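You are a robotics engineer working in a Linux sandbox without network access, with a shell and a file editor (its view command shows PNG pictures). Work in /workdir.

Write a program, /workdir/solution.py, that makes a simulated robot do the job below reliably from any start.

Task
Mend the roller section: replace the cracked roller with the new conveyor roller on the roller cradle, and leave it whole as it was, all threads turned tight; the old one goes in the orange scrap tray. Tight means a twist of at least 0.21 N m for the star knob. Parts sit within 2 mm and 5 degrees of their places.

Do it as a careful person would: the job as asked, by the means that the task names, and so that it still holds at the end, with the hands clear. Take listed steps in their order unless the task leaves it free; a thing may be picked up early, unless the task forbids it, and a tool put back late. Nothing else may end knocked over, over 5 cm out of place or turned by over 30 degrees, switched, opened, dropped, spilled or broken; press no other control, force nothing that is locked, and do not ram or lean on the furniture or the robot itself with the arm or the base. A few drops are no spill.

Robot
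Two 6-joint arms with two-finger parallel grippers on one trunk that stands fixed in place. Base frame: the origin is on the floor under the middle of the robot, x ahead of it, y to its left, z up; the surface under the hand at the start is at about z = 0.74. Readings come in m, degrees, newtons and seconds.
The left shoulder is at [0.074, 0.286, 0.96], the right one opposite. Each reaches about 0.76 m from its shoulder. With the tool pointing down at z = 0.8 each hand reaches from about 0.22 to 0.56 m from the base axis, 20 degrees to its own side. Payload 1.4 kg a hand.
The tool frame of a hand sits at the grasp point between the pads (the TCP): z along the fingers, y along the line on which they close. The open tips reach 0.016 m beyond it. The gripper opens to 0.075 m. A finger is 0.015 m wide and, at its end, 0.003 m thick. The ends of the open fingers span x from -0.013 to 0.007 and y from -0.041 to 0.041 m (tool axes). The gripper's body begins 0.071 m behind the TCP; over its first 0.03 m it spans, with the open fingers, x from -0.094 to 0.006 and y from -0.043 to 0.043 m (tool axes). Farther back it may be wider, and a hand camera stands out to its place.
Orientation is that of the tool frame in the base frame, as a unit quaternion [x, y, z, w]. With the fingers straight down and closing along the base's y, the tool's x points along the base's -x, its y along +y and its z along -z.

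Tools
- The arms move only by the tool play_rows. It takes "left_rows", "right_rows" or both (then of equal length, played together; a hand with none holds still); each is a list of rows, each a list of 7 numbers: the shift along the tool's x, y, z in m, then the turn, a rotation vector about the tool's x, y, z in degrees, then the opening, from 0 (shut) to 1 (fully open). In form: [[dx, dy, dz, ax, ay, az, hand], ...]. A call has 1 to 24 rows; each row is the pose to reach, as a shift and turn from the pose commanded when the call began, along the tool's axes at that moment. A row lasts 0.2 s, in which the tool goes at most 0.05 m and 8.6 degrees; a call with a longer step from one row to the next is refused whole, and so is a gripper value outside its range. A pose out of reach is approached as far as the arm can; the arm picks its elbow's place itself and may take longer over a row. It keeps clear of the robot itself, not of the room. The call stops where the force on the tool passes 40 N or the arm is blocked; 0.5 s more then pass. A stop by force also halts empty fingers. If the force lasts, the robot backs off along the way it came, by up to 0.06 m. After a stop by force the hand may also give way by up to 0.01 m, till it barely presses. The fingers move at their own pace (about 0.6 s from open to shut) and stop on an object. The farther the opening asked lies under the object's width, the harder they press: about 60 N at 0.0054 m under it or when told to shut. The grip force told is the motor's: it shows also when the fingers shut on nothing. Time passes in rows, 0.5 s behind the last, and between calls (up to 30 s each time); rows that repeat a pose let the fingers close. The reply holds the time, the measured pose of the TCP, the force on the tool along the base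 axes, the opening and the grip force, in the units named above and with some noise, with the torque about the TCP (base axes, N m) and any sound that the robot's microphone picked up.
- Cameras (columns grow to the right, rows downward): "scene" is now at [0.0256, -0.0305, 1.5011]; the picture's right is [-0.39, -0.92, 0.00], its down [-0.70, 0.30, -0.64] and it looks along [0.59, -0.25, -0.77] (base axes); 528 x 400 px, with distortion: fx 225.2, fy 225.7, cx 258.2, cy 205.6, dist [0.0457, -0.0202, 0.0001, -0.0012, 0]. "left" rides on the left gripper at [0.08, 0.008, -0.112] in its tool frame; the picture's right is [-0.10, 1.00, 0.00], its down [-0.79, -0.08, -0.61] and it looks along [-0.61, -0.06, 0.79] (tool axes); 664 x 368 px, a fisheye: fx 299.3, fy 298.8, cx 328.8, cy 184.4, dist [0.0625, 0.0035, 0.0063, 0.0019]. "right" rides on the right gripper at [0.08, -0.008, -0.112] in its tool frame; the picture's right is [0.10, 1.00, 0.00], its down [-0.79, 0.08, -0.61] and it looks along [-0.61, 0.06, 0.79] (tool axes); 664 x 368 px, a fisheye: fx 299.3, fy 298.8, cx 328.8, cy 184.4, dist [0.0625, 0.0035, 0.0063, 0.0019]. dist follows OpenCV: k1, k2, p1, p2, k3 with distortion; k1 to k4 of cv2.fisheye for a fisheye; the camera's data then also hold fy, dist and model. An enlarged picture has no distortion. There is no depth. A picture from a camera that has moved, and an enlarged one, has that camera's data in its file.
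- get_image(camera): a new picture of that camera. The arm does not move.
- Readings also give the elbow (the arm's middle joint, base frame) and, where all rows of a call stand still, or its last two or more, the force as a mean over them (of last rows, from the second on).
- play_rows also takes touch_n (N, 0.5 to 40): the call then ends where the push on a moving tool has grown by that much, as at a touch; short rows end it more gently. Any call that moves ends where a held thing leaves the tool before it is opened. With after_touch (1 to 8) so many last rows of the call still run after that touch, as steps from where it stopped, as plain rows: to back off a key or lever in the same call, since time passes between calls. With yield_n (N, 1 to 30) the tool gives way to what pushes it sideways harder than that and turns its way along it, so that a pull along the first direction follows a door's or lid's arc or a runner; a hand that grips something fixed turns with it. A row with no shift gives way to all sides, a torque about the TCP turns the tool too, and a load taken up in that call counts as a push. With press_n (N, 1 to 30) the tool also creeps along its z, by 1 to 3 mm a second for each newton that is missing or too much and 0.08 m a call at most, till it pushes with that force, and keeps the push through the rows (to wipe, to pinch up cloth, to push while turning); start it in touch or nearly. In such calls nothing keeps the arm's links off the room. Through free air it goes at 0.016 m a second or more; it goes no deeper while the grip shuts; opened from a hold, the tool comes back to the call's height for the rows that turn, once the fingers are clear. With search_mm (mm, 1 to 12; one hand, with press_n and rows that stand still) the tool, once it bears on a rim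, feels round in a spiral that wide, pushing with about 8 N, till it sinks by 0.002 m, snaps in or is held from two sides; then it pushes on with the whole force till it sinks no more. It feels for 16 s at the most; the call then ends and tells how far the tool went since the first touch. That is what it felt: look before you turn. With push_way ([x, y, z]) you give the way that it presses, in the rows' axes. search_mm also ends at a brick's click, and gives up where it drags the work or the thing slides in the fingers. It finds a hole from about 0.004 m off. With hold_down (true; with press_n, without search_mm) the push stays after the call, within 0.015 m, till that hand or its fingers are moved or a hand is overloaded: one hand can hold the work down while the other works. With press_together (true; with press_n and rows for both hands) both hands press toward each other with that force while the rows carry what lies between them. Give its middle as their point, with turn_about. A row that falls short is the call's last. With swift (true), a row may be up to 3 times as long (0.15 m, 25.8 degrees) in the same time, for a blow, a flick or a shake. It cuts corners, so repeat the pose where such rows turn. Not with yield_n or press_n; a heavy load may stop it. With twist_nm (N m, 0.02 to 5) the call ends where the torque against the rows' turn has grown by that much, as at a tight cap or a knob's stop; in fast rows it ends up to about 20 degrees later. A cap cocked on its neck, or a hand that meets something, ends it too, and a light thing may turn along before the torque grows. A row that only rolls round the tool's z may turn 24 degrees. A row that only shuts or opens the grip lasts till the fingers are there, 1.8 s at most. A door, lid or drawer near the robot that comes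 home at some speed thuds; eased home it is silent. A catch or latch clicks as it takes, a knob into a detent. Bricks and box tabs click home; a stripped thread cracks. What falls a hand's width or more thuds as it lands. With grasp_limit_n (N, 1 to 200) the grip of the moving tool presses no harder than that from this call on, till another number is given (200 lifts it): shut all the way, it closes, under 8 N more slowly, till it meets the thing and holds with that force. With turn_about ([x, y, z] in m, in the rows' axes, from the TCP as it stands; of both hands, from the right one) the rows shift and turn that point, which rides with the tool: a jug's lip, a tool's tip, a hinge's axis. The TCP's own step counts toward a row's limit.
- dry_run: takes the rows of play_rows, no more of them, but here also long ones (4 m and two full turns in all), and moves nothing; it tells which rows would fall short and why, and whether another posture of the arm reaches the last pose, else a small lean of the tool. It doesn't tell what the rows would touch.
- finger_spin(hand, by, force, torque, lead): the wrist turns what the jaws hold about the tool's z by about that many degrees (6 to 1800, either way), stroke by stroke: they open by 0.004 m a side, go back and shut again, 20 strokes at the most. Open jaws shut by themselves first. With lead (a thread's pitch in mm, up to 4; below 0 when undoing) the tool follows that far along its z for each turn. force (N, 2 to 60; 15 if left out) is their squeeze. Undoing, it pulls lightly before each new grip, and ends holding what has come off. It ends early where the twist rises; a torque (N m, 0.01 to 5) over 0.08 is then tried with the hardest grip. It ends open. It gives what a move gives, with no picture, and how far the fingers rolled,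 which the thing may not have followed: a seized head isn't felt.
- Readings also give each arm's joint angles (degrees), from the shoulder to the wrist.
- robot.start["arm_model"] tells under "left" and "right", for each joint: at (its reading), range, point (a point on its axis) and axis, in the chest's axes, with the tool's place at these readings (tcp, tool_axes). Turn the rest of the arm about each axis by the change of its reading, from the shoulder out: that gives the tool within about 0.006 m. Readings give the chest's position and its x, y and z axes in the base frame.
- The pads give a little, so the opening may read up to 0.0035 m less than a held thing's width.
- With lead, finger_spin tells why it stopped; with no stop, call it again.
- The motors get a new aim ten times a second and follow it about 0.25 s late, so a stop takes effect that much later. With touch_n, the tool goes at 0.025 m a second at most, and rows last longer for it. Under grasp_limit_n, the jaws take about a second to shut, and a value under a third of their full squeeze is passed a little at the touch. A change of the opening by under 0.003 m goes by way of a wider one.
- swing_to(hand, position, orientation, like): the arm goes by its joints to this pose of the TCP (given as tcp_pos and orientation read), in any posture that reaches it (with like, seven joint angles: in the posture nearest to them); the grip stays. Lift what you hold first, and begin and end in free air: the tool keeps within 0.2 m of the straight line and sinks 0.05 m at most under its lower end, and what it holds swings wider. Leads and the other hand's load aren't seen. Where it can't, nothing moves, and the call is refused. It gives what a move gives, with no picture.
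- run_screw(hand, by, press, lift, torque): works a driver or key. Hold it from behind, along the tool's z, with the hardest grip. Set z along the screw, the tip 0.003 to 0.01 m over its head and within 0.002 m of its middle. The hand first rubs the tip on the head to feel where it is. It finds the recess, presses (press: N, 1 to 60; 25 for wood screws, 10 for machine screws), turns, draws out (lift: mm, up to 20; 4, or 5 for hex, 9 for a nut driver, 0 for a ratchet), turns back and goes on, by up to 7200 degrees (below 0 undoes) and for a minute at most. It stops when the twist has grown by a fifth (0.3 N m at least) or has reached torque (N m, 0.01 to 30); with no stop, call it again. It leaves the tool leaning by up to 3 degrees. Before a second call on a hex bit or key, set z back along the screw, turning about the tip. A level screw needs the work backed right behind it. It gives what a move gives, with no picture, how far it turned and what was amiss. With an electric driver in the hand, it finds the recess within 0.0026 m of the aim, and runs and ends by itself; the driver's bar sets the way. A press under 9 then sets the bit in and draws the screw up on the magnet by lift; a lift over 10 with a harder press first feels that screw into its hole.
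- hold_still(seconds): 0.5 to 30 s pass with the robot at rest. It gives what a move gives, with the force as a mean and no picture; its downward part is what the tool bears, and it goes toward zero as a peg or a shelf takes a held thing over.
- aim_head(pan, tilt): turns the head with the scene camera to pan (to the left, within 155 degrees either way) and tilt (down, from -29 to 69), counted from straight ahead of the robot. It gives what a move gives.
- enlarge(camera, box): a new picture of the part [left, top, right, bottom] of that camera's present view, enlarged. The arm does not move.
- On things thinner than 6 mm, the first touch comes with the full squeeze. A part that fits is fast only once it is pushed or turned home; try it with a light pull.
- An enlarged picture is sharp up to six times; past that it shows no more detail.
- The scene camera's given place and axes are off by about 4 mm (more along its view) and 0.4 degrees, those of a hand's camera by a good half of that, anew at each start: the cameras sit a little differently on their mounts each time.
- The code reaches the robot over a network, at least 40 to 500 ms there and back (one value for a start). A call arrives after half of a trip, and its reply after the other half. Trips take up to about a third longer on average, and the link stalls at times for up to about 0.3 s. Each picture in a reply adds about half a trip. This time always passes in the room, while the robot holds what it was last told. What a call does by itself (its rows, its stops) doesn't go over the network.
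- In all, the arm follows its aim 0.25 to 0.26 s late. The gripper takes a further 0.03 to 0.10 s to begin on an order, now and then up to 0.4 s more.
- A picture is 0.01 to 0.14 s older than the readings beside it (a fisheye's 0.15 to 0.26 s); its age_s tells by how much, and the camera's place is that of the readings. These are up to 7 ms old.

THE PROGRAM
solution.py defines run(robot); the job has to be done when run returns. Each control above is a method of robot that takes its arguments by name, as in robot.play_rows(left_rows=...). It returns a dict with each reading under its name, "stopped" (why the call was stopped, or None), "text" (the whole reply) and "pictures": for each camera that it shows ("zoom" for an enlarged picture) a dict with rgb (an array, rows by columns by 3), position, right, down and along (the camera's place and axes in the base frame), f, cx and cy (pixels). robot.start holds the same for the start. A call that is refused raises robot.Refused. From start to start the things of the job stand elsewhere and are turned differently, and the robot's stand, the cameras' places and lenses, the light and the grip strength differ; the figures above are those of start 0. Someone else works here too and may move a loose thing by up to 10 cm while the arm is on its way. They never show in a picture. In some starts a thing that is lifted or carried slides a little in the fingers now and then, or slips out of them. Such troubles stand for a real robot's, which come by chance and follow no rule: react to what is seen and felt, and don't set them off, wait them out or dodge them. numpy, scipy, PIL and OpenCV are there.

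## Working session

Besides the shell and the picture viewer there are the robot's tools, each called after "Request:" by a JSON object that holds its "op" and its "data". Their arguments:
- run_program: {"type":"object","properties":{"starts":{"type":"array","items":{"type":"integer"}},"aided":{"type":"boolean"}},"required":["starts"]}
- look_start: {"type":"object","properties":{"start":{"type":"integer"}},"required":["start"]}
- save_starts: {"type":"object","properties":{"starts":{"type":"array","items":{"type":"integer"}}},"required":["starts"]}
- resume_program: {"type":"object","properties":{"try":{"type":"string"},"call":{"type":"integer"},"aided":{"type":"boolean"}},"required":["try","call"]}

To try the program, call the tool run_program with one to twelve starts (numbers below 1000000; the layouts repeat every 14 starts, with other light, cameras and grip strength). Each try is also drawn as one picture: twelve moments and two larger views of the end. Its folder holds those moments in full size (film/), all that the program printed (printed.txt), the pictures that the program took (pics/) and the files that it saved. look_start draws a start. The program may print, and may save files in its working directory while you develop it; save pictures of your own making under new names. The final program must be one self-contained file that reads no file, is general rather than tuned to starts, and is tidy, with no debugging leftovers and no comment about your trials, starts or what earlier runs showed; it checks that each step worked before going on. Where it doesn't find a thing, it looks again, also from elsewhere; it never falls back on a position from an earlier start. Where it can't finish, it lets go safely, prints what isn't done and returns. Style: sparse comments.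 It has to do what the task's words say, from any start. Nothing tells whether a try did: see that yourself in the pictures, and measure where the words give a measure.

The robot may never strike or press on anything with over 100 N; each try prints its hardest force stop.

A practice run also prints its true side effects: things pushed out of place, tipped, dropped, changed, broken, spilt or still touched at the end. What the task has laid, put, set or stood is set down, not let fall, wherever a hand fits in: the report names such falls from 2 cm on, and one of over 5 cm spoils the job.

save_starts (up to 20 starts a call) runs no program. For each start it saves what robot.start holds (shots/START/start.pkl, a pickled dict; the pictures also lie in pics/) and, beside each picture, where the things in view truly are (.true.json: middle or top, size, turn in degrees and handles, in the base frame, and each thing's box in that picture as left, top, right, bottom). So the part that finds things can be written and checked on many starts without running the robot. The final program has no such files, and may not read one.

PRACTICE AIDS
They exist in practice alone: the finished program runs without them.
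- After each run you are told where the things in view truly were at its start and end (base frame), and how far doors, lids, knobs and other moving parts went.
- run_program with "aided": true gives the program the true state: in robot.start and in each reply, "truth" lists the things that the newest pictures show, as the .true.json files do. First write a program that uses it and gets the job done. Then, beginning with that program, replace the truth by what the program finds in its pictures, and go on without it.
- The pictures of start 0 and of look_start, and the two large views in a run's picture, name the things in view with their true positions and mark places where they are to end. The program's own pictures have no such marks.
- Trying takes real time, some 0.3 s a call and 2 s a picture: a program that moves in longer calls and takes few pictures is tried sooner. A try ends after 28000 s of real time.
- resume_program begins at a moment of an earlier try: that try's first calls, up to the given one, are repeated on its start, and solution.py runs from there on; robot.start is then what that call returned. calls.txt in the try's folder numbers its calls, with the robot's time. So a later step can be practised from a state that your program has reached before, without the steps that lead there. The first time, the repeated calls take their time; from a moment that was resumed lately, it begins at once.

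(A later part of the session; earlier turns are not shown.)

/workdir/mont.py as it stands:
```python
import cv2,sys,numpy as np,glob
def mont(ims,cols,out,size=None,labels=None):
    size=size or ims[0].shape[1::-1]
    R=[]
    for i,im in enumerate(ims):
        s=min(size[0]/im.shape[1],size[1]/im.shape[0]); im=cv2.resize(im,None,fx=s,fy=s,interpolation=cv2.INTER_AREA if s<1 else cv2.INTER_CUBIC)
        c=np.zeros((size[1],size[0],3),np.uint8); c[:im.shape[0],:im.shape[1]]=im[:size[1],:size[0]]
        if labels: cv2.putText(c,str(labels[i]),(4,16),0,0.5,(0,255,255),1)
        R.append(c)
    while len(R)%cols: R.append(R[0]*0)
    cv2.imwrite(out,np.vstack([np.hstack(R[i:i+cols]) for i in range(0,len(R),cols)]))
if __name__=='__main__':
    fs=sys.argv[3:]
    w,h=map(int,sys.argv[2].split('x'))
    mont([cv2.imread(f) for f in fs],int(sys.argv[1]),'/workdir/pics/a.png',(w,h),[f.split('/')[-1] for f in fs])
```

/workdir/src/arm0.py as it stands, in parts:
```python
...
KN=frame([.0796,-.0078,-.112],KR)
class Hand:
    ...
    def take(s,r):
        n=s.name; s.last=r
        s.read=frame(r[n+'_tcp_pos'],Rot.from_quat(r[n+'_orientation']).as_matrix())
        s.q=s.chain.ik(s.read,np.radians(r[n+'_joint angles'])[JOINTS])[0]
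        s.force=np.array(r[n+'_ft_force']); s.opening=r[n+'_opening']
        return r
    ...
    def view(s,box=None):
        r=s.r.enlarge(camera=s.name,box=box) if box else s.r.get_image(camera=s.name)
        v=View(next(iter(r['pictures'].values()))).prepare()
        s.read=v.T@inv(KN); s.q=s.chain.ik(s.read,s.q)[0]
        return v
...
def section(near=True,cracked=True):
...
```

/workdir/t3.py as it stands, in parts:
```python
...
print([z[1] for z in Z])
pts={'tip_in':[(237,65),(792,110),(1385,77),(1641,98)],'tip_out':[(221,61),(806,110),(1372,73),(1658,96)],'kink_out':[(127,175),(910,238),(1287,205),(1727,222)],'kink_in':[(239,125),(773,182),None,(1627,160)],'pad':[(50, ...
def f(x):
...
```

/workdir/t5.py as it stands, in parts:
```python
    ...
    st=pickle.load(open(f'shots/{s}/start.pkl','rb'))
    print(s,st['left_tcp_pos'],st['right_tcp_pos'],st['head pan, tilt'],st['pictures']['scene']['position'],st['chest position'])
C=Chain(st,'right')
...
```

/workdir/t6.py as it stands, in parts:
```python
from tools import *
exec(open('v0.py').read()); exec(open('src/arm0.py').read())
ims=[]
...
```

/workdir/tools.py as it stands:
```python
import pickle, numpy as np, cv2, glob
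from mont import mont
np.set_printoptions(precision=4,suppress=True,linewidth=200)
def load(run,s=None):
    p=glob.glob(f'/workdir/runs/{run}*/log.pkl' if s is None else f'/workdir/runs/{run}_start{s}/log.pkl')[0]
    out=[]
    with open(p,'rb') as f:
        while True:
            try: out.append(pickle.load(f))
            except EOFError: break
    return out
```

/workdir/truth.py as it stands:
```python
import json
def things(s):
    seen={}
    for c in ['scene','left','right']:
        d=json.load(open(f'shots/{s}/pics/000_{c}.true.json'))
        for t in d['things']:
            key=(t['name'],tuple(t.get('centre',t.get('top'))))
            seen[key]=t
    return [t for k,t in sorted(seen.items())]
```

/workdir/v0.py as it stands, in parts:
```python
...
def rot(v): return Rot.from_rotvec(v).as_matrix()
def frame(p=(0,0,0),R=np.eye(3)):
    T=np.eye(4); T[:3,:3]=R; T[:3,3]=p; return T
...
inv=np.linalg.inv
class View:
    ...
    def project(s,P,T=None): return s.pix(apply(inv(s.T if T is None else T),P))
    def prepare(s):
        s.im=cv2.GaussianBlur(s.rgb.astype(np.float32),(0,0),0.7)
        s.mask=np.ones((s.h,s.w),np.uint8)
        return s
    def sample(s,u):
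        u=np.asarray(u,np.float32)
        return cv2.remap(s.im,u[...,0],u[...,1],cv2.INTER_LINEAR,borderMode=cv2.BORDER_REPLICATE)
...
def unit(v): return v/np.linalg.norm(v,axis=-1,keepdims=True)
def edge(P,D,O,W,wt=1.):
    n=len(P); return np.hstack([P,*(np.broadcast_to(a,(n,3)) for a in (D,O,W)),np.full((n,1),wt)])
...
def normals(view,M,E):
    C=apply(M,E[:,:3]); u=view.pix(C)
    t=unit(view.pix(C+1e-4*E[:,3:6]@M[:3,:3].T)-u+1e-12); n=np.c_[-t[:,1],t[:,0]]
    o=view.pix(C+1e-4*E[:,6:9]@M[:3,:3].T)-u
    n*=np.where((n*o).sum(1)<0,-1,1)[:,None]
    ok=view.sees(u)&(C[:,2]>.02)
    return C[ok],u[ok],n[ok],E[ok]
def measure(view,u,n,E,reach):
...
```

View /workdir/pics/a.png

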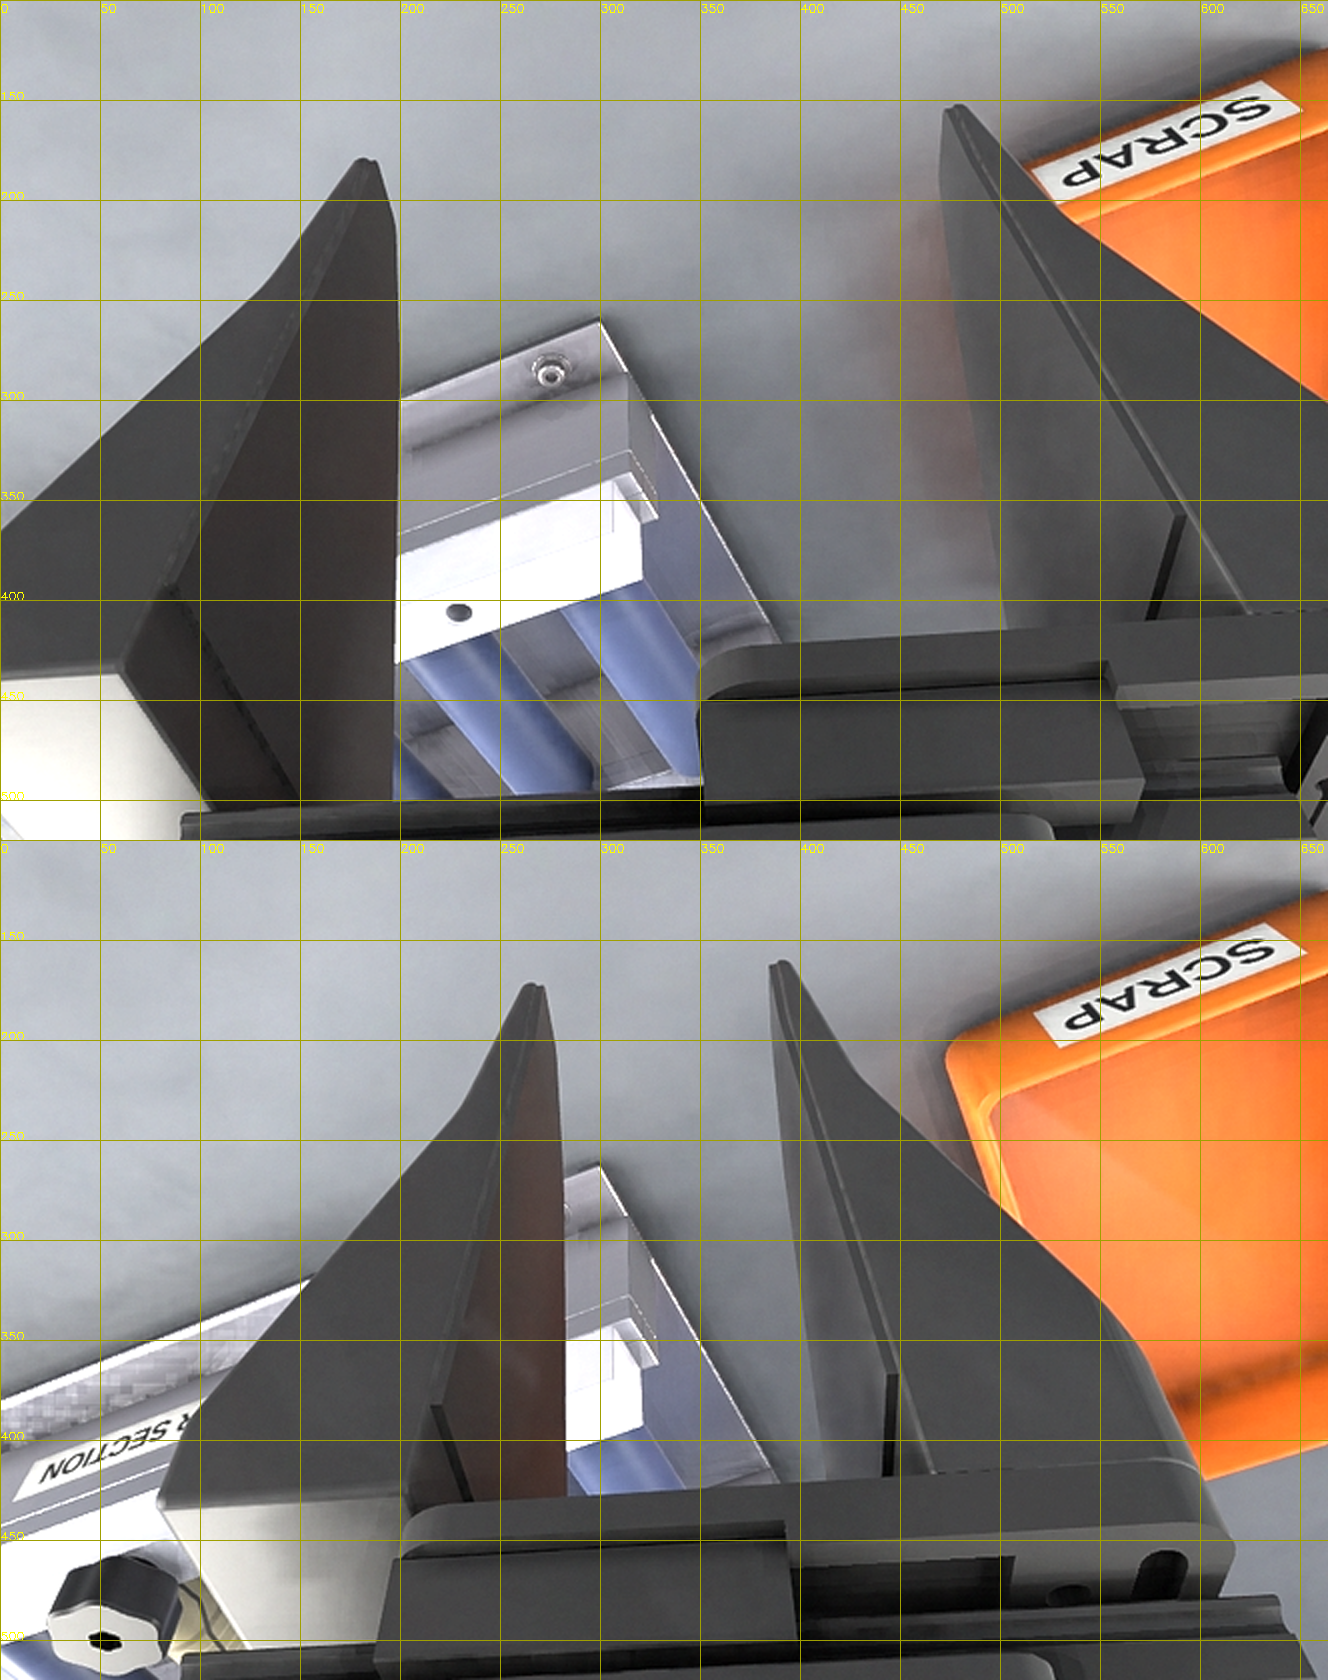

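```bash
cd /workdir && cat > t8.py <<'E'
from tools import *
from scipy.optimize import least_squares
exec(open('v0.py').read()); exec(open('src/arm0.py').read())
Mi=np.diag([1.,-1,1,1]); KL=Mi@KN@np.diag([-1.,1,1,1])
data=[]
for s in [4,0,2,3,5,6,7,8,9,10,12,13]:
    L=load('013',s)
    for h in('left','right'):
        vs=[]
        for i,(k,kw,o) in enumerate(L):
            if h+'_opening' in o: w=o[h+'_opening']
            if k=='enlarge' and kw['camera']==h: vs.append((View(o['pictures']['zoom']).prepare(),w))
        data.append((s,h,KL if h=='left' else KN,vs))
pts={'kink_out':[(132,245),(531,207),(231,234),(429,217)],'tip_out':[(178,180),(483,153),(263,172),(395,161)],'tip_in':[(188,181),(472,155),(271,173),(385,163)],'kink_in':[(197,210),(469,190),(278,203),(385,195)]}
s,h,K,vs=data[0]
def proj(P,d):
    return np.array([v.project(np.array([P[0],sg*(P[1]+w/2)+d,P[2]]),K) for v,w in vs for sg in(-1,1)])
V=[]
for k,u in pts.items():
    r=least_squares(lambda x:(proj(x[:3],x[3])-u).ravel(),[0,0,0,0]); print(k,r.x*1000,abs(r.fun).max()); V.append(r.x[:3])
d=r.x[3]
def onl(x,a,b,z):
    u=proj([x[0],x[1],z],d); a=np.array(a,float); n=unit(np.array(b)-a)[:,::-1]*[1,-1]; return ((u-a)*n).sum(1)
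r=least_squares(onl,[0,.02],args=(pts['kink_out'],[(0,365),(664,301),(100,381),(540,320)],-.04)); print(r.x,r.fun); V.insert(0,[*r.x,-.04])
r=least_squares(onl,[-.02,0],args=(pts['kink_in'],[(198,450),(503,414),(283,427),(413,420)],-.035)); print(r.x,r.fun); V.append((np.array([*r.x,-.035])+V[-1])/2); V.append([*r.x,-.035])
V=np.array(V); print(V*1000)
def samples(V,w):
    out=[]
    for sg in(-1,1):
        P=V*[1,sg,1]+[0,sg*w/2,0]
        for j,(n,O) in enumerate(zip((14,10,3,5,7,7),(Y*sg,Y*sg,X+Z,-Y*sg,-Y*sg,-Y*sg))):
            t=np.linspace(.15,.85,n)[:,None] if j!=2 else np.array([[.3],[.5],[.7]])
            out.append(edge(P[j]+(P[j+1]-P[j])*t,unit(P[j+1]-P[j]),O,DARK))
    return np.vstack(out)
xs=np.zeros((len(data),6))
def KK(K,x): return frame(K[:3,3]+x[:3],rot(x[3:])@K[:3,:3])
from scipy.sparse import lil_matrix
# coarse per hand
for i,(s,h,K,vs) in enumerate(data):
    best=None
    for a in np.arange(-.006,.0061,.001):
      for b in np.arange(-.006,.0061,.001):
        x=np.r_[K[:3,:3]@[a,b,0],0,0,0]; sc=0
        for v,w in vs[:2]:
            C,u,n,E=normals(v,inv(KK(K,x)),samples(V,w)); g=(v.sample((u+3*n)[None])-v.sample((u-3*n)[None]))[0].mean(1); sc+=np.tanh(g/15).sum()
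        if best is None or sc>best[0]: best=(sc,x)
    xs[i]=best[1]
V0=V.copy()
for reach in(8,5,3,2,2):
    obs=[]
    for i,(s,h,K,vs) in enumerate(data):
        for v,w in vs:
            E=samples(V,w); E[:,12]=np.arange(len(E)); C,u,n,E=normals(v,inv(KK(K,xs[i])),E); dd,ww=measure(v,u,n,E,reach); obs.append((i,v,w,E[:,12].astype(int),u+n*dd[:,None],n,ww))
    def res(p):
        V=p[:21].reshape(7,3); xs=p[21:].reshape(-1,6); out=[]
        for i,v,w,idx,u,n,ww in obs:
            out.append(((v.project(samples(V,w)[idx,:3],KK(data[i][2],xs[i]))-u)*n).sum(1)*ww)
        return np.concatenate(out+[(V-V0).ravel()/.004,(xs/[.003,.003,.003,.003,.003,.003]).ravel(),xs.mean(0)/.0001])
    p=np.r_[V.ravel(),xs.ravel()]; m=len(res(p)); sp=lil_matrix((m,len(p)),dtype=int); o=0
    J=np.zeros((m,len(p)))
    for it in range(3):
        r=res(p)
        if it==0:
            for j in range(len(p)):
                q=p.copy(); q[j]+=1e-6; J[:,j]=(res(q)-r)/1e-6
        W=1/(1+(r/max(.5,reach*.3))**2); W[-(21+xs.size+6):]=1
        p=p-np.linalg.solve(J.T@(J*W[:,None]),J.T@(W*r))
    V=p[:21].reshape(7,3); xs=p[21:].reshape(-1,6); r=res(p); print(reach,np.median(abs(r)))
print((V*1000).round(2).tolist())
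for (s,h,K,vs),x in zip(data,xs): print(s,h,(x[:3]*1000).round(1),np.degrees(x[3:]).round(2), (K[:3,:3].T@x[:3]*1000).round(1))
print(xs.std(0))
E
time python3 t8.py
```

```text
kink_out [  8.3294   7.5123 -11.5544   1.8519] 3.3914997037113324
tip_out [ 8.9039  2.4791 14.2449  2.1366] 0.3664138512596935
tip_in [ 7.396   0.3848 16.1721  1.8711] 0.7894852512478394
kink_in [-1.8144 -0.1033 15.0325  1.9284] 1.8505264381074937
[0.0081 0.02  ] [-0.8182 -1.3611 -0.5445  0.111 ]
[-0.0513  0.0025] [-0.5949 -1.0428 -0.4686  0.0373]
[[  8.0813  19.9808 -40.    ]
 [  8.3294   7.5123 -11.5544]
 [  8.9039   2.4791  14.2449]
 [  7.396    0.3848  16.1721]
 [ -1.8144  -0.1033  15.0325]
 [-26.5354   1.2226  -9.9838]
 [-51.2564   2.5485 -35.    ]]
8 0.1928000909778964
5 0.17167217701025966
3 0.14725661899208276
2 0.14052679343187513
2 0.13761799375138256
[[6.58, 19.0, -40.42], [6.3, 7.43, -12.07], [6.0, 2.69, 16.13], [5.25, 0.1, 15.5], [-4.97, 0.05, 15.38], [-18.02, 0.09, 1.05], [-51.09, 2.4, -35.17]]
4 left [-2.5 -1.7 -0.4] [-0.04  0.03  0.18] [-1.5  2.3  1.3]
4 right [-0.2  0.1 -2.5] [0.01 0.05 0.04] [ 0.   1.7 -1.9]
0 left [ 1.   0.1 -0.3] [ 0.02 -0.01  0.1 ] [-0.  -0.6 -0.8]
0 right [ 2.9  1.1 -0.5] [-0.08  0.15 -0.02] [ 1.4 -1.9 -2.2]
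2 left [-0.1 -0.8  4.1] [0.2  0.04 0.03] [-0.8 -2.4  3.3]
2 right [-1.3 -0.4  2.5] [-0.11 -0.15 -0.03] [-0.5 -0.5  2.8]
3 left [-2.8  4.1  2.6] [-0.05 -0.1  -0.07] [4.3 0.3 3.5]
3 right [-0.6 -0.9  1.7] [-0.06  0.13 -0.14] [-1.  -0.6  1.7]
5 left [ 0.3 -0.1  0.1] [-0.01  0.1   0.18] [-0.1 -0.3 -0.1]
5 right [-1.7  0.2 -0.1] [-0.08 -0.06  0.13] [-0.   1.4  1. ]
6 left [ 4.   2.2 -5. ] [-0.12 -0.07 -0.17] [ 1.8 -0.2 -6.5]
6 right [-1.6  1.   3.9] [ 0.23 -0.19 -0.22] [ 0.8 -1.1  4.1]
7 left [ 1.3 -1.6 -0.2] [ 0.09  0.09 -0.19] [-1.7 -0.8 -0.8]
7 right [-0.2  1.2 -0.6] [-0.07  0.01  0.01] [ 1.1  0.6 -0.3]
8 left [-0.1 -0.5 -3.2] [-0.2  -0.02  0.09] [-0.5  2.1 -2.5]
8 right [ 1.1  0.5 -2. ] [ 0.02  0.04 -0.14] [ 0.6  0.4 -2.3]
9 left [ 1.5 -1.  -0.4] [ 0.18  0.01 -0.01] [-1.2 -0.8 -1.2]
9 right [-0.4  0.5 -0.8] [0.01 0.12 0.07] [ 0.5  0.8 -0.4]
10 left [-1.2 -0.2 -0.3] [-0.05 -0.13  0.03] [-0.1  1.2  0.5]
10 right [-1.5  0.6  4.7] [-0.07  0.    0.03] [ 0.4 -1.6  4.7]
12 left [-0.5  0.7  1.6] [-0.1  -0.07  0.03] [ 0.7 -0.6  1.5]
12 right [ 1.1 -0.3 -2.6] [ 0.06 -0.01 -0.04] [-0.2  0.7 -2.8]
13 left [1.2 0.  0.1] [-0.04  0.09  0.13] [-0.1 -1.1 -0.7]
13 right [ 0.2 -0.2 -2.5] [ 0.01 -0.06 -0.04] [-0.2  1.4 -2.1]
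[0.0016 0.0012 0.0024 0.0018 0.0015 0.0019]
real	1m51.151s
user	1m40.610s
sys	0m0.889s
```

```bash
cd /workdir && python3 -c "
from truth import things
seen=set()
for t in things(1)+things(13):
    if t['name'] not in seen: seen.add(t['name']); print({k:v for k,v in t.items() if k!='box'})
"; python3 - <<'E'
import cv2,numpy as np
a=cv2.imread('/workdir/runs/011_start1/pics/129_zoom.png')[470:664,470:664]
b=cv2.imread('/workdir/runs/011_start1/pics/136_zoom.png')[340:560,390:610]
c=cv2.imread('/workdir/runs/012_start1/pics/172_zoom.png')
from mont import mont
mont([cv2.convertScaleAbs(a,alpha=2.2),cv2.convertScaleAbs(b,alpha=1.8),c],3,'/workdir/pics/a.png',(600,600))
E
```

```text
{'name': 'bearing box', 'centre': [0.24, 0.01, 0.757], 'size': [0.052, 0.05, 0.034], 'yaw': -95.0, 'tilt': 0, 'foot_top_z': [0.74, 0.774]}
{'name': 'conveyor roller', 'centre': [0.515, -0.277, 0.785], 'size': [0.025, 0.121, 0.025], 'yaw': -90.0, 'tilt': 0, 'foot_top_z': [0.772, 0.797]}
{'name': 'cracked roller', 'centre': [0.515, -0.175, 0.785], 'size': [0.025, 0.121, 0.025], 'yaw': -90.0, 'tilt': 0, 'foot_top_z': [0.772, 0.797]}
{'name': 'guide rail', 'centre': [0.455, -0.15, 0.8], 'size': [0.3, 0.018, 0.02], 'yaw': -90.0, 'tilt': 0, 'foot_top_z': [0.79, 0.81]}
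{'name': 'orange scrap tray', 'top': [0.515, 0.16, 0.744], 'size': [0.1, 0.16], 'yaw': -90.0}
{'name': 'photo eye box', 'centre': [0.28, -0.41, 0.755], 'size': [0.09, 0.044, 0.03], 'yaw': -98.0, 'tilt': 0, 'foot_top_z': [0.74, 0.77]}
{'name': 'roller cradle', 'centre': [0.515, -0.45, 0.749], 'size': [0.06, 0.1, 0.018], 'yaw': -90.0, 'tilt': 0, 'foot_top_z': [0.74, 0.758]}
{'name': 'scrap tray', 'centre': [0.515, 0.16, 0.757], 'size': [0.11, 0.17, 0.035], 'yaw': -90.0, 'tilt': 0, 'foot_top_z': [0.74, 0.775]}
{'name': 'star knob', 'centre': [0.455, -0.15, 0.82], 'size': [0.032, 0.032, 0.02], 'yaw': -90.0, 'tilt': 0, 'foot_top_z': [0.81, 0.83]}
```

View /workdir/pics/a.png

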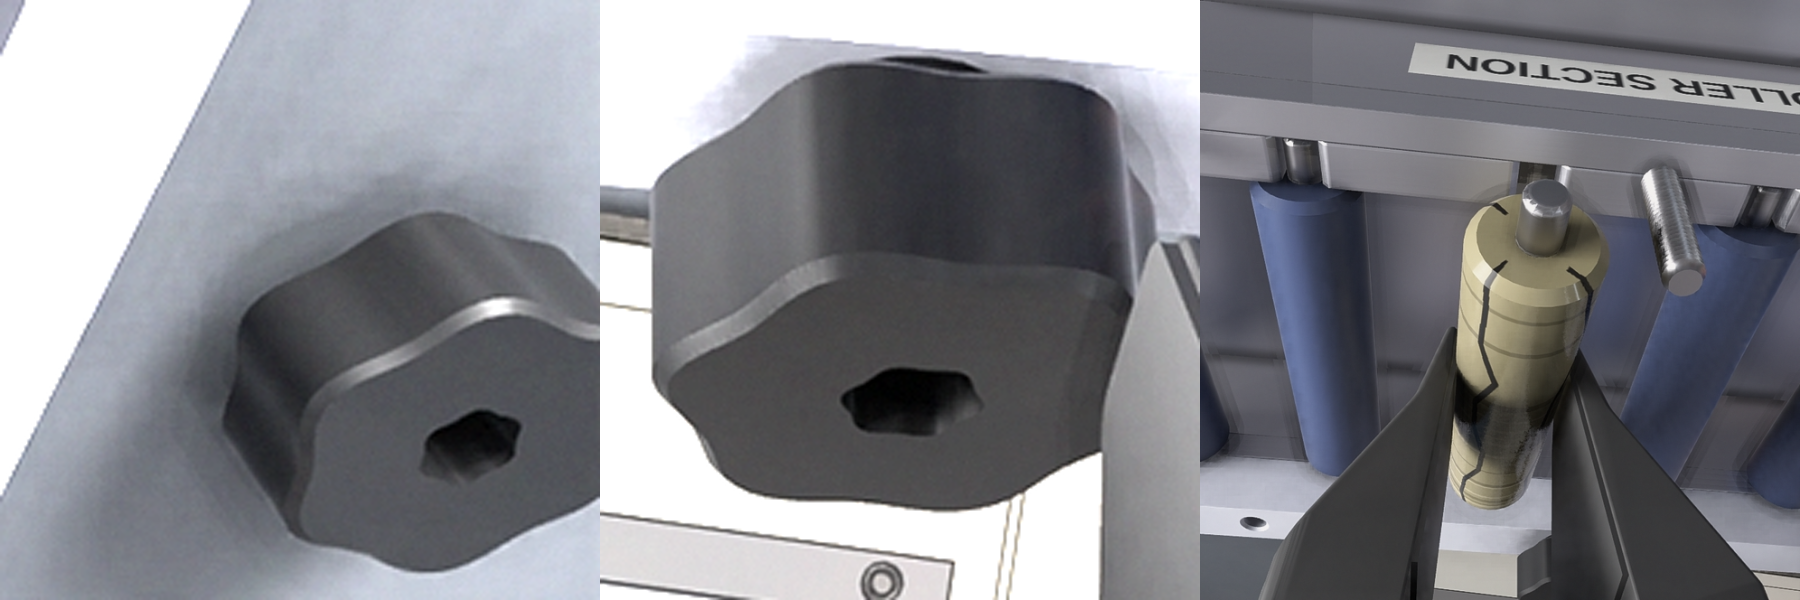

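```bash
mkdir -p /workdir/src && cd /workdir && cat > src/a_geom.py <<'E'
"""Replace the cracked roller of the roller section.

The near star knob and guide rail come off, the cracked roller is tilted out from under
the far rail, the new one goes in the same way, and rail and knob go back on.

All places are given in the section's frame: origin in the middle, level with the top of
its walls, x across and away from the robot, y along it. The arms' readings are corrected
by matching edge models of the parts to the hand cameras' pictures.
"""
import cv2
import numpy as np
from scipy.spatial.transform import Rotation

inv, norm = np.linalg.inv, np.linalg.norm
X, Y, Z = np.eye(3)
DEG = np.pi / 180

BENCH_HEIGHT = 0.74
TABLE = -0.05
RAIL_X = 0.06
RAIL_HALF = np.array([0.15, 0.009, 0.01])
PIN_Y = 0.1016
SLOTS = (np.arange(6) - 2.5) * 0.0508
AXLE_Z = -0.0055
ROLLER_R = 0.0125
KNOB_Z = 0.03


class Trouble(Exception):
    """A step did not work."""


# Geometry

def rot(v):
    return Rotation.from_rotvec(v).as_matrix()


def rotvec(R):
    return Rotation.from_matrix(R).as_rotvec()


def frame(p=(0, 0, 0), R=np.eye(3)):
    T = np.eye(4)
    T[:3, :3], T[:3, 3] = R, p
    return T


def turn(axis, degrees):
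    return frame(R=rot(axis * degrees * DEG))


def lying(x, y, z, yaw):
    return frame((x, y, z)) @ turn(Z, yaw)


def heading(T):
    return np.arctan2(T[1, 0], T[0, 0]) / DEG


def apply(T, points):
    return np.asarray(points) @ T[:3, :3].T + T[:3, 3]


def unit(v):
    return v / (norm(v, axis=-1, keepdims=True) + 1e-15)


def diff(A, B):
    return np.r_[A[:3, 3] - B[:3, 3], rotvec(A[:3, :3] @ B[:3, :3].T)]


def nudge(T, d):
    return frame(T[:3, 3] + d[:3], rot(d[3:]) @ T[:3, :3])


def corners(middle, half, n=2):
    grid = np.stack(np.meshgrid(*[np.linspace(-1, 1, n)] * 3), -1).reshape(-1, 3)
    return np.asarray(middle) + grid * half


def down(yaw=0, tilt=0, roll=0):
    """Fingers down; tilt leans them along the heading, roll about it."""
    return turn(Z, yaw) @ turn(X, roll) @ turn(Y, 180 - tilt)


E
cat > src/b_vision.py <<'E'
# Pictures

class View:
    def __init__(self, picture):
        self.focal = np.array([picture["f"], picture.get("fy", picture["f"])])
        self.centre = np.array([picture["cx"], picture["cy"]])
        self.lens, self.dist = picture.get("model"), picture.get("dist")
        axes = np.array([picture["right"], picture["down"], picture["along"]]).T
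        self.given = self.pose = frame(picture["position"], rot(rotvec(axes)))
        image = cv2.GaussianBlur(picture["rgb"].astype(np.float32), (0, 0), 0.7)
        logs = np.log(image[::4, ::4].reshape(-1, 3) + 4)
        self.image = image / np.exp(np.median(logs - logs.mean(1, keepdims=True), 0))
        self.mask = np.ones(image.shape[:2], np.uint8)

    def pixels(self, points):
        """Picture places of points in the camera's frame."""
        k = self.dist
        if self.lens == "fisheye":
            r = norm(points[..., :2], axis=-1) + 1e-12
            a = np.arctan2(r, points[..., 2])
            u = points[..., :2] * (a * np.polyval([*k[3::-1], 1], a * a) / r)[..., None]
        else:
            u = points[..., :2] / np.maximum(points[..., 2:], 1e-3)
            if self.lens:
                x, y = u[..., 0], u[..., 1]
                r2 = np.minimum(x * x + y * y, 3)
                g = np.polyval([k[4], k[1], k[0], 1], r2)
                u = np.stack([x * g + 2 * k[2] * x * y + k[3] * (r2 + 2 * x * x),
                              y * g + 2 * k[3] * x * y + k[2] * (r2 + 2 * y * y)], -1)
        return np.clip(u * self.focal + self.centre, -5000, 5000)

    def project(self, points):
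        return self.pixels(apply(inv(self.pose), points))

    def sample(self, u):
        u = u.astype(np.float32)
        return cv2.remap(self.image, u[..., 0], u[..., 1], cv2.INTER_LINEAR,
                         borderMode=cv2.BORDER_REPLICATE)

    def sees(self, u):
        ok = ((u > 3) & (u < np.array(self.mask.shape[::-1]) - 4)).all(-1)
        i = np.rint(u[ok]).astype(int)
        ok[ok] = self.mask[i[:, 1], i[:, 0]] > 0
        return ok

    def hide(self, points, margin=3):
        hull = cv2.convexHull(np.rint(self.project(points)).astype(np.int32))
        cv2.fillConvexPoly(self.mask, hull, 0)
        cv2.polylines(self.mask, [hull], True, 0, 2 * margin)

    def without(self, *solids):
        other = object.__new__(View)
        other.__dict__ = dict(self.__dict__, mask=self.mask.copy())
        for points in solids:
            other.hide(points)
        return other


# Edge models: rows of point, direction, outward side, and the colour that falls off outward

BRIGHT = np.ones(3) / 3
DARK = -BRIGHT
BLUE = np.array([-1.3, -0.5, 1.6])
TAN = np.array([1.0, 0.6, -1.5])


def edges(points, along, outward, colour):
    return np.hstack([np.broadcast_to(a, points.shape) for a in (points, along, outward, colour)])


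def line(a, b, outward, colour, gap=0.004):
    a, b = np.asarray(a, float), np.asarray(b, float)
    n = int(np.ceil(norm(b - a) / gap))
    return edges(a + np.outer((np.arange(n) + 0.5) / n, b - a), unit(b - a), outward, colour)


def circle(n):
    a = np.arange(n) * 2 * np.pi / n
    return np.c_[np.cos(a), np.sin(a), 0 * a]


def hole(middle, radius):
    ring = circle(12)
    return edges(middle + radius * ring, np.cross(Z, ring), ring, DARK)


def outline(points, eye, colour, gap=0.004):
    """The silhouette of a convex solid."""
    middle = points.mean(0)
    rays = unit(points - eye)
    ahead = unit(rays.mean(0))
    side = unit(np.cross(ahead, np.eye(3)[abs(ahead).argmin()]))
    flat = rays @ np.c_[side, np.cross(ahead, side)] / np.maximum(rays @ ahead, 0.02)[:, None]
    a = points[cv2.convexHull(1e3 * flat.astype(np.float32), returnPoints=False)[:, 0]]
    span = np.roll(a, -1, 0) - a
    outward = unit(np.cross(span, a - eye))
    outward *= np.sign(((a - middle) * outward).sum(1))[:, None]
    counts = np.ceil(norm(span, axis=1) / gap).astype(int)
    i = np.repeat(np.arange(len(a)), counts)
    part = np.concatenate([(np.arange(n) + 0.5) / n for n in counts])
    return edges(a[i] + span[i] * part[:, None], unit(span[i]), outward[i], colour)


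def unhidden(model, eye, boxes):
    points = model[:, :3]
    ray = np.where(abs(eye - points) < 1e-9, 1e-9, eye - points)
    seen = np.ones(len(points), bool)
    for middle, half in boxes:
        t = [(np.add(middle, s * np.asarray(half)) - points) / ray for s in (-1, 1)]
        enter, leave = np.minimum(*t).max(1), np.maximum(*t).min(1)
        seen &= (leave < np.maximum(enter, 0)) | (enter > 1)
    return model[seen]


def visible(view, M, model):
    """Points, picture places, picture normals and colours of a model at M in the camera."""
    rows = model(inv(M)[:3, 3])
    points = apply(M, rows[:, :3])
    u = view.pixels(points)
    along, outward = (view.pixels(points + 1e-4 * rows[:, i:i + 3] @ M[:3, :3].T) - u for i in (3, 6))
    normals = unit(along)[:, ::-1] * [-1, 1]
    normals *= np.where((normals * outward).sum(1) < 0, -1, 1)[:, None]
    ok = view.sees(u) & (points[:, 2] > 0.02)
    return points[ok], u[ok], normals[ok], rows[ok, 9:]


def nearest_edges(view, u, normals, colours, reach):
    t = np.arange(-reach - 1.5, reach + 1.6, 0.5)
    across = u[:, None] + normals[:, None] * t[:, None]
    along = (normals[:, ::-1] * [-1, 1])[:, None]
    profile = sum(view.sample(across + k * along) for k in (-1, 0, 1)) / 3
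    level = (profile * colours[:, None]).sum(-1) / (profile.mean((1, 2)) + 25)[:, None]
    fall = level[:, :-2] - level[:, 2:]
    mid, t = fall[:, 1:-1], t[2:-2]
    merit = np.minimum(mid, 0.15) * np.exp(-0.5 * (t / reach) ** 2) + 1e-3 * mid
    merit *= (mid >= fall[:, :-2]) & (mid > fall[:, 2:])
    best = merit.argmax(1)
    a, b, c = (fall[np.arange(len(u)), best + k] for k in range(3))
    weight = np.clip((b - 0.015) / 0.05, 0, 1) * (merit.max(1) > 0)
    return (t[best] + 0.25 * (a - c) / np.minimum(a - 2 * b + c, -1e-6)) * (weight > 0), weight


class Match:
    """Fits models, which share the pose M in the camera, to their views.

    spread is the prior covariance of a shift and turn along the model's own axes.
    """

    def __init__(self, pairs, M, spread, reach=8):
        prior, x = inv(spread), np.zeros(6)
        self.M, self.share, self.count = M, 0.0, 0
        for reach in np.geomspace(reach, 1.5, 7):
            found = [self.measure(view, model, reach) for view, model in pairs]
            J, gap, weight = (np.concatenate(a) for a in zip(*found))
            if len(gap) < 8:
                return
            step = np.zeros(6)
            for i in range(6):
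                scale = max(0.5, 0.6 * reach * 0.7 ** i)
                w = weight / (1 + ((gap - J @ step) / scale) ** 2) ** 2
                self.cov = inv(J.T @ (J * w[:, None]) + prior)
                step = self.cov @ (J.T @ (w * gap) - prior @ x)
            x = x + step
            self.M = M @ nudge(np.eye(4), x)
        good = (abs(gap - J @ step) < 0.8) & (weight > 0.3)
        self.share, self.count, self.change = good.mean(), good.sum(), x

    def measure(self, view, model, reach):
        points, u, normals, colours = visible(view, self.M, model)
        if not len(u):
            return np.zeros((0, 6)), np.zeros(0), np.zeros(0)
        shift = np.stack([((view.pixels(points + 1e-5 * axis) - u) * normals).sum(1) / 1e-5
                          for axis in self.M[:3, :3].T], 1)
        J = np.c_[shift, np.cross(apply(inv(self.M), points), shift)]
        return J, *nearest_edges(view, u, normals, colours, reach)


def spread(shift_mm, turn_deg):
    return np.diag(np.r_[np.ones(3) * shift_mm / 1000, np.ones(3) * turn_deg * DEG] ** 2)


def best_shift(view, poses, model, span, step=3):
    """The pose, of those given, and the shift in the picture that suit the model best."""
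    smooth = cv2.GaussianBlur(view.image, (0, 0), 0.7 * step)
    smooth = np.log(smooth + 25)
    slopes = [cv2.Sobel(smooth, -1, *d) / 8 for d in ((1, 0), (0, 1))]
    steps = np.arange(-(span // step), span // step + 1) * step
    shifts = np.stack(np.meshgrid(steps, steps), -1).reshape(-1, 2)
    best = (-np.inf, poses[0], np.zeros(2))
    for M in poses:
        _, u, normals, colours = visible(view, M, model)
        if len(u) < 8:
            continue
        keep = slice(None, None, 1 + len(u) // 400)
        at = np.rint(u[keep, None] + shifts).astype(int).clip(0, np.array(view.mask.shape[::-1]) - 1)
        at = at[..., 1], at[..., 0]
        rise = sum((slope[at] * colours[keep, None]).sum(-1) * normals[keep, None, i]
                   for i, slope in enumerate(slopes))
        score = (np.tanh(-12 * step * rise) * view.mask[at]).mean(0)
        if score.max() > best[0]:
            best = (score.max(), M, shifts[score.argmax()])
    return best[1], best[2] / view.focal


class Plan:
    """A view redrawn from above for things at height z."""

    def __init__(self, view, z, low, high, cell):
        self.low, self.cell, self.z = np.array(low), cell, z
        x, y = np.meshgrid(np.arange(low[0], high[0], cell), np.arange(low[1], high[1], cell))
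        self.points = np.stack([x, y, np.full_like(x, z)], -1)
        u = view.project(self.points)
        self.seen = view.sees(u)
        logs = np.log(view.sample(u) + 4)
        self.logs = logs - (np.median(logs[self.seen], 0) if self.seen.any() else 0)
        self.light = self.logs.mean(-1)
        self.blue = self.logs[..., 2] - self.logs[..., 0]

    def mean(self, values, kernel):
        seen = self.seen.astype(np.float32)
        total, part = (cv2.filter2D(a, -1, kernel / kernel.sum(), borderType=cv2.BORDER_CONSTANT)
                       for a in (values.astype(np.float32) * seen, seen))
        return total / np.maximum(part, 0.05), part

    def axes(self, radius, yaw):
        n = int(radius / self.cell) + 1
        x, y = np.meshgrid(*[np.arange(-n, n + 1) * self.cell] * 2)
        c, s = np.cos(yaw * DEG), np.sin(yaw * DEG)
        return abs(c * x + s * y), abs(c * y - s * x)

    def bar(self, values, half, yaw, rim=0.012):
        """How much a rectangle of that half size stands out from its surroundings."""
        a, b = self.axes(norm(half) + 2 * rim, yaw)
        inside, part = self.mean(values, 1.0 * ((a < half[0]) & (b < half[1])))
        outside = np.maximum(a - half[0], b - half[1])
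        around = self.mean(values, 1.0 * ((outside > 0.003) & (outside < 0.003 + rim)))[0]
        return (inside - around) * np.clip(part / 0.6, 0, 1) * (0.8 + 0.2 * part)

    def peaks(self, score, yaws, count=3):
        maps = np.array([score(yaw) for yaw in yaws])
        best, found = maps.max(0), []
        for _ in range(count):
            i = np.unravel_index(best.argmax(), best.shape)
            found.append((best[i], lying(*self.points[i], yaws[maps[:, i[0], i[1]].argmax()])))
            best[norm(self.points - self.points[i], axis=-1) < 0.04] = -1
        return found


E
cat > src/c_parts.py <<'E'
# The parts; rollers and rails lie along their own x

ROLLER_BODY = np.vstack([circle(32)[:, [2, 0, 1]] * r + X * x * s
                         for x, r in ((0.048, ROLLER_R), (0.05, 0.0105)) for s in (-1, 1)])
FINGER = np.array([[6.6, 19.0, -40.4], [6.3, 7.43, -12.07], [6.0, 2.69, 16.13], [5.25, 0.1, 15.5],
                   [-4.97, 0.05, 15.38], [-18.0, 0.09, 1.05], [-51.1, 2.4, -35.2]]) / 1000


def roller_edges(colour):
    return lambda eye: outline(ROLLER_BODY, eye, colour, 0.003)


def rail_edges(eye):
    holes = [hole([x, 0, 0.01], 0.0034) for x in (-PIN_Y, PIN_Y)]
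    return np.vstack([outline(corners(0, RAIL_HALF), eye, BRIGHT), *holes])


def knob_edges(eye):
    ring = circle(60)
    rim = ring * (0.0147 + 0.0013 * np.cos(np.arange(60) * np.pi / 5))[:, None]
    along = unit(np.roll(rim, -1, 0) - np.roll(rim, 1, 0))
    outward = np.cross(along, Z)
    facing = ((eye - rim) * outward).sum(1) > 0
    rim = rim + np.outer(np.where(facing, -0.005, 0.0095), Z)
    steady = abs((unit(eye - rim) * outward).sum(1)) > 0.08
    return edges(rim, along, outward, DARK)[steady]


def finger_edges(opening):
    rows = []
    for s in (-1, 1):
        points = FINGER * [1, s, 1] + Y * s * opening / 2
        for a, b, outward in zip(points, points[1:], (s * Y, s * Y, X + Z, -s * Y, -s * Y, -s * Y)):
            rows.append(line(a + 0.12 * (b - a), b - 0.12 * (b - a), outward, DARK, norm(b - a) / 10))
    return lambda eye: np.vstack(rows)


def gripper_solids(opening):
    """Points of the convex pieces of the gripper: fingertips, finger roots, body."""
    def piece(levels, s):
        return np.array([[x, s * (opening / 2 + y), z]
                         for z in np.linspace(*levels, 5)
                         for x in np.linspace(0.0065, 0.9 * z - 0.0195, 5)
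                         for y in (0, np.interp(z, [-0.07, -0.012, 0.016], [0.033, 0.0075, 0.003]))])
    fingers = [piece(levels, s) for levels in ((0.016, -0.012), (-0.012, -0.07)) for s in (-1, 1)]
    return fingers + [corners((-0.04, 0, -0.086), (0.054, max(0.05, opening / 2 + 0.035), 0.016), 6)]


def slot_pose(index):
    return frame((0, SLOTS[index], AXLE_Z))


def rail_seat(side):
    return lying(side * RAIL_X, 0, RAIL_HALF[2], 90)


def section_edges(rollers, near_rail):
    """rollers: the colour of each roller that is in its place, by slot."""
    sides = (-1, 1) if near_rail else (1,)
    knobs = [((s * RAIL_X, 0, 0.032), (0.017, 0.017, 0.013)) for s in (-1, 1)]
    walls = [((s * RAIL_X, 0, -0.025), (0.009, 0.152, 0.0245)) for s in (-1, 1)]
    rails = [((s * RAIL_X, 0, 0.01), (0.009, 0.15, 0.0105)) for s in sides]
    bodies = [((0, y, AXLE_Z), (0.0505, 0.011, 0.012)) for y in SLOTS]
    if not near_rail:
        knobs[0] = ((-RAIL_X, 0, 0.016), (0.005, 0.005, 0.017))

    def placed(T, model, eye):
        rows = model(apply(inv(T), eye))
        return np.hstack([apply(T, rows[:, :3]), rows[:, 3:6] @ T[:3, :3].T,
                          rows[:, 6:9] @ T[:3, :3].T, rows[:, 9:]])

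    def model(eye):
        rows = [unhidden(placed(rail_seat(s), rail_edges, eye), eye, knobs + bodies) for s in sides]
        rows += [unhidden(placed(slot_pose(i), roller_edges(colour), eye), eye,
                          knobs + walls + rails + bodies[:i] + bodies[i + 1:])
                 for i, colour in rollers.items()]
        return np.vstack(rows)
    return model


E
cat > vis.py <<'E'
from tools import *
for f in('a_geom','b_vision','c_parts'): exec(open(f'/workdir/src/{f}.py').read())
KN=frame([.0796,-.0078,-.112],rot(rotvec(np.array([[.0978,-.7869,-.6093],[.9952,.0775,.0596],[.0003,-.6122,.7907]]))))
KL=np.diag([1.,-1,1,1])@KN@np.diag([-1.,1,1,1])
def draw(view,M,model,k=1.5,im=None):
    if im is None: im=cv2.resize((view.image*(.75+.25*view.mask[...,None])).clip(0,255).astype(np.uint8)[:,:,::-1],None,fx=k,fy=k,interpolation=cv2.INTER_CUBIC)
    p,u,n,c=visible(view,M,model)
    if len(u):
      d,w=nearest_edges(view,u,n,c,1.5)
      for a,b,e in zip(u,d,w): cv2.circle(im,tuple(int(t) for t in np.rint((a+.5)*k-.5)),1,(0,255,0) if abs(b)<.8 and e>.3 else (0,0,255),-1)
    return im
def calib(pairs,K):
    M=inv(K); v,m=pairs[0]
    M,sh=best_shift(v,[M],m,30,2)
    M=frame([*(sh*.137),0])@M
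    f=Match(pairs,M,spread(4,.15),8); return inv(f.M),f
STARTS=[0,2,3,4,5,6,7,8,9,10,12,13]
ALL={i:TAN if i==2 else BLUE for i in range(6)}
E
cat > t9.py <<'E'
from vis import *
import time
out=[];ims=[]
for s in STARTS:
    L=load('013',s); yc=[t['centre'][1] for t in L[0][2]['truth'] if t['name']=='guide rail'][0]; S=frame([.515,yc,.79])
    for h,K0 in(('left',KL),('right',KN)):
        vs=[];ps=[]
        for i,(k,kw,o) in enumerate(L):
            if h+'_opening' in o: w=o[h+'_opening']
            if k=='enlarge' and kw['camera']==h: vs.append((View(o['pictures']['zoom']),finger_edges(w)))
            if k=='get_image' and kw['camera']==h: ps.append((View(o['pictures'][h]),w))
        K,f=calib(vs[:2],K0); txt='%d %s mount %s %.2f |'%(s,h,((K-K0)[:3,3]*1000).round(1),f.share)
        for j,(v,w) in enumerate(ps[:2]):
            H=inv(S)@v.given@inv(K0); v.pose=H@K
            for p in gripper_solids(w): v.hide(apply(H,p))
            m=section_edges(ALL,True); t=time.time()
            M,sh=best_shift(v,[turn(Z,a)@inv(v.pose) for a in(-6,-3,0,3,6)],m,48)
            M=frame(R=rot([-sh[1],sh[0],0]))@M
            f=Match([(v,m)],M,spread(15,4),10)
            e=diff(inv(f.M)@inv(K),H); txt+=' %.2f %d %s %s'%(f.share,f.count,(e[:3]*1000).round(0),(e[3:]/DEG).round(1))
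            out.append((s,h,v,f.M,True,ALL))
            if s in(0,7): ims.append(draw(v,f.M,m,1.4))
        print(txt,'%.2fs'%(time.time()-t))
pickle.dump(out,open('fits.pkl','wb'))
mont(ims,2,'pics/a.png')
E
python3 t9.py
```

```text
0 left mount [ 1.  -0.1 -0.3] 0.88 | 0.79 105 [ 1. -5.  2.] [-1.3  0.4 -0.9] 0.72 354 [ 0. -1.  1.] [-0.8 -1.4 -1.3] 0.67s
0 right mount [ 3.2  1.2 -0.2] 0.89 | 0.81 396 [ 1. -0.  1.] [-0.3  3.5 -2.9] 0.83 468 [-1. -4.  1.] [-1.7  3.7 -3.3] 0.98s
2 left mount [-0.  -1.1  4.2] 0.92 | 0.75 113 [ 2. -1. -0.] [ 2.3 -1.1 -4. ] 0.70 346 [ 1.  1. -2.] [ 2.7 -0.3 -4. ] 0.66s
2 right mount [-1.5 -0.3  2.6] 0.77 | 0.85 386 [-0.  7.  1.] [ 2.7 -3.1  2.6] 0.83 438 [ 1.  7. -1.] [ 3.3 -2.1  2.7] 0.73s
3 left mount [-2.8  4.1  2.6] 0.98 | 0.89 67 [3. 4. 0.] [0.7 2.9 0.8] 0.68 320 [ 1.  6. -4.] [-1.   2.5 -1.2] 0.62s
3 right mount [-0.5 -0.8  1.8] 0.91 | 0.83 382 [0. 3. 2.] [-0.1 -1.2  0.2] 0.86 480 [1. 2. 1.] [-0.3 -0.8  0.3] 0.72s
4 left mount [-2.4 -1.9 -0.4] 0.95 | 1.00 28 [-0. 16. -3.] [5.3 2.2 3.7] 0.48 211 [ 2. 14.  0.] [2.3 9.4 2.2] 0.60s
4 right mount [-0.2 -0.  -2.4] 0.85 | 0.83 365 [0. 0. 2.] [-1.3  2.7  0.8] 0.87 466 [ 2. -3.  1.] [-1.5  2.8  1. ] 0.70s
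5 left mount [ 0.3 -0.3  0.2] 0.99 | 0.82 93 [2. 1. 6.] [0.4 2.5 6.1] 0.79 349 [-1.  1.  0.] [-2.   0.6  5.6] 0.75s
5 right mount [-1.6 -0.1 -0.4] 0.91 | 0.85 398 [ 2.  1. -0.] [-2.5 -0.4  0.7] 0.86 466 [ 3. -0.  1.] [-2.2 -0.3  0.8] 0.70s
6 left mount [ 3.9  2.3 -5. ] 0.95 | 0.93 74 [1. 3. 1.] [ 3.4  0.  -2.9] 0.76 380 [ 1.  4. -4.] [ 2.8  1.4 -3.7] 0.64s
6 right mount [-1.7  0.9  3.8] 0.84 | 0.81 370 [ 1. -2.  1.] [-4.3  2.1  4.6] 0.85 466 [ 5. -4.  3.] [-4.4  2.   4.5] 0.66s
7 left mount [ 1.4 -1.7 -0.1] 0.93 | 0.85 88 [-0.  1.  3.] [0.4 2.1 1.2] 0.75 367 [ 0.  2. -2.] [-1.2  1.   0.1] 0.67s
7 right mount [-0.2  1.1 -0.6] 0.81 | 0.80 375 [ 1. -3.  0.] [-0.3  1.   1.9] 0.78 423 [ 4. -4.  1.] [-0.7  1.4  1.6] 0.77s
8 left mount [-0.  -0.6 -3.2] 0.98 | 0.53 28 [ -1.  11. -15.] [-0.1 -0.4  1.3] 0.74 321 [-3. 11. -6.] [-0.5  6.4  4.3] 0.65s
8 right mount [ 1.2  0.5 -2. ] 0.88 | 0.82 364 [ 1. -1.  1.] [-0.5  2.3  1. ] 0.84 461 [ 3. -5.  0.] [-0.7  2.7  1.1] 0.71s
9 left mount [ 1.5 -1.2 -0.4] 0.98 | 0.82 109 [-1. -3.  3.] [-0.7 -0.3  2.4] 0.78 390 [-1. -0.  2.] [-1.3 -1.7  1.5] 0.67s
9 right mount [-0.3  0.3 -0.8] 0.91 | 0.83 393 [ 2. -4.  1.] [-3.9  2.8 -0.6] 0.86 464 [ 3. -8.  2.] [-4.1  2.6 -0.6] 0.72s
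10 left mount [-1.2 -0.3 -0.4] 0.97 | 0.81 107 [ 4. -3. -0.] [-0.  -0.8 -2.1] 0.65 315 [ 1. -1.  1.] [ 1.  -1.8 -1.8] 0.60s
10 right mount [-1.4  0.4  4.6] 0.93 | 0.86 422 [2. 5. 1.] [-1.1 -1.8 -2.3] 0.83 474 [-0.  4.  1.] [-0.7 -1.6 -2.4] 0.77s
12 left mount [-0.5  0.7  1.6] 0.97 | 0.88 76 [2. 6. 2.] [3.5 1.4 1.8] 0.77 338 [ 2.  8. -4.] [1.2 2.5 0.5] 0.61s
12 right mount [ 1.1 -0.4 -2.6] 0.87 | 0.82 381 [-0.  1.  2.] [-1.5  1.   2.2] 0.85 455 [ 2. -1.  2.] [-1.6  1.1  2.4] 0.70s
13 left mount [ 1.3 -0.1  0.2] 0.95 | 0.72 141 [-2. -8.  3.] [-0.9 -2.9  0.5] 0.69 323 [ 1. -2.  4.] [-0.1 -4.   0.6] 0.75s
13 right mount [ 0.4 -0.3 -2.8] 0.79 | 0.84 378 [ 0.  8. -0.] [ 0.1 -4.1  2.1] 0.81 424 [ 1.  8. -1.] [ 0.9 -3.5  2.2] 0.66s
```

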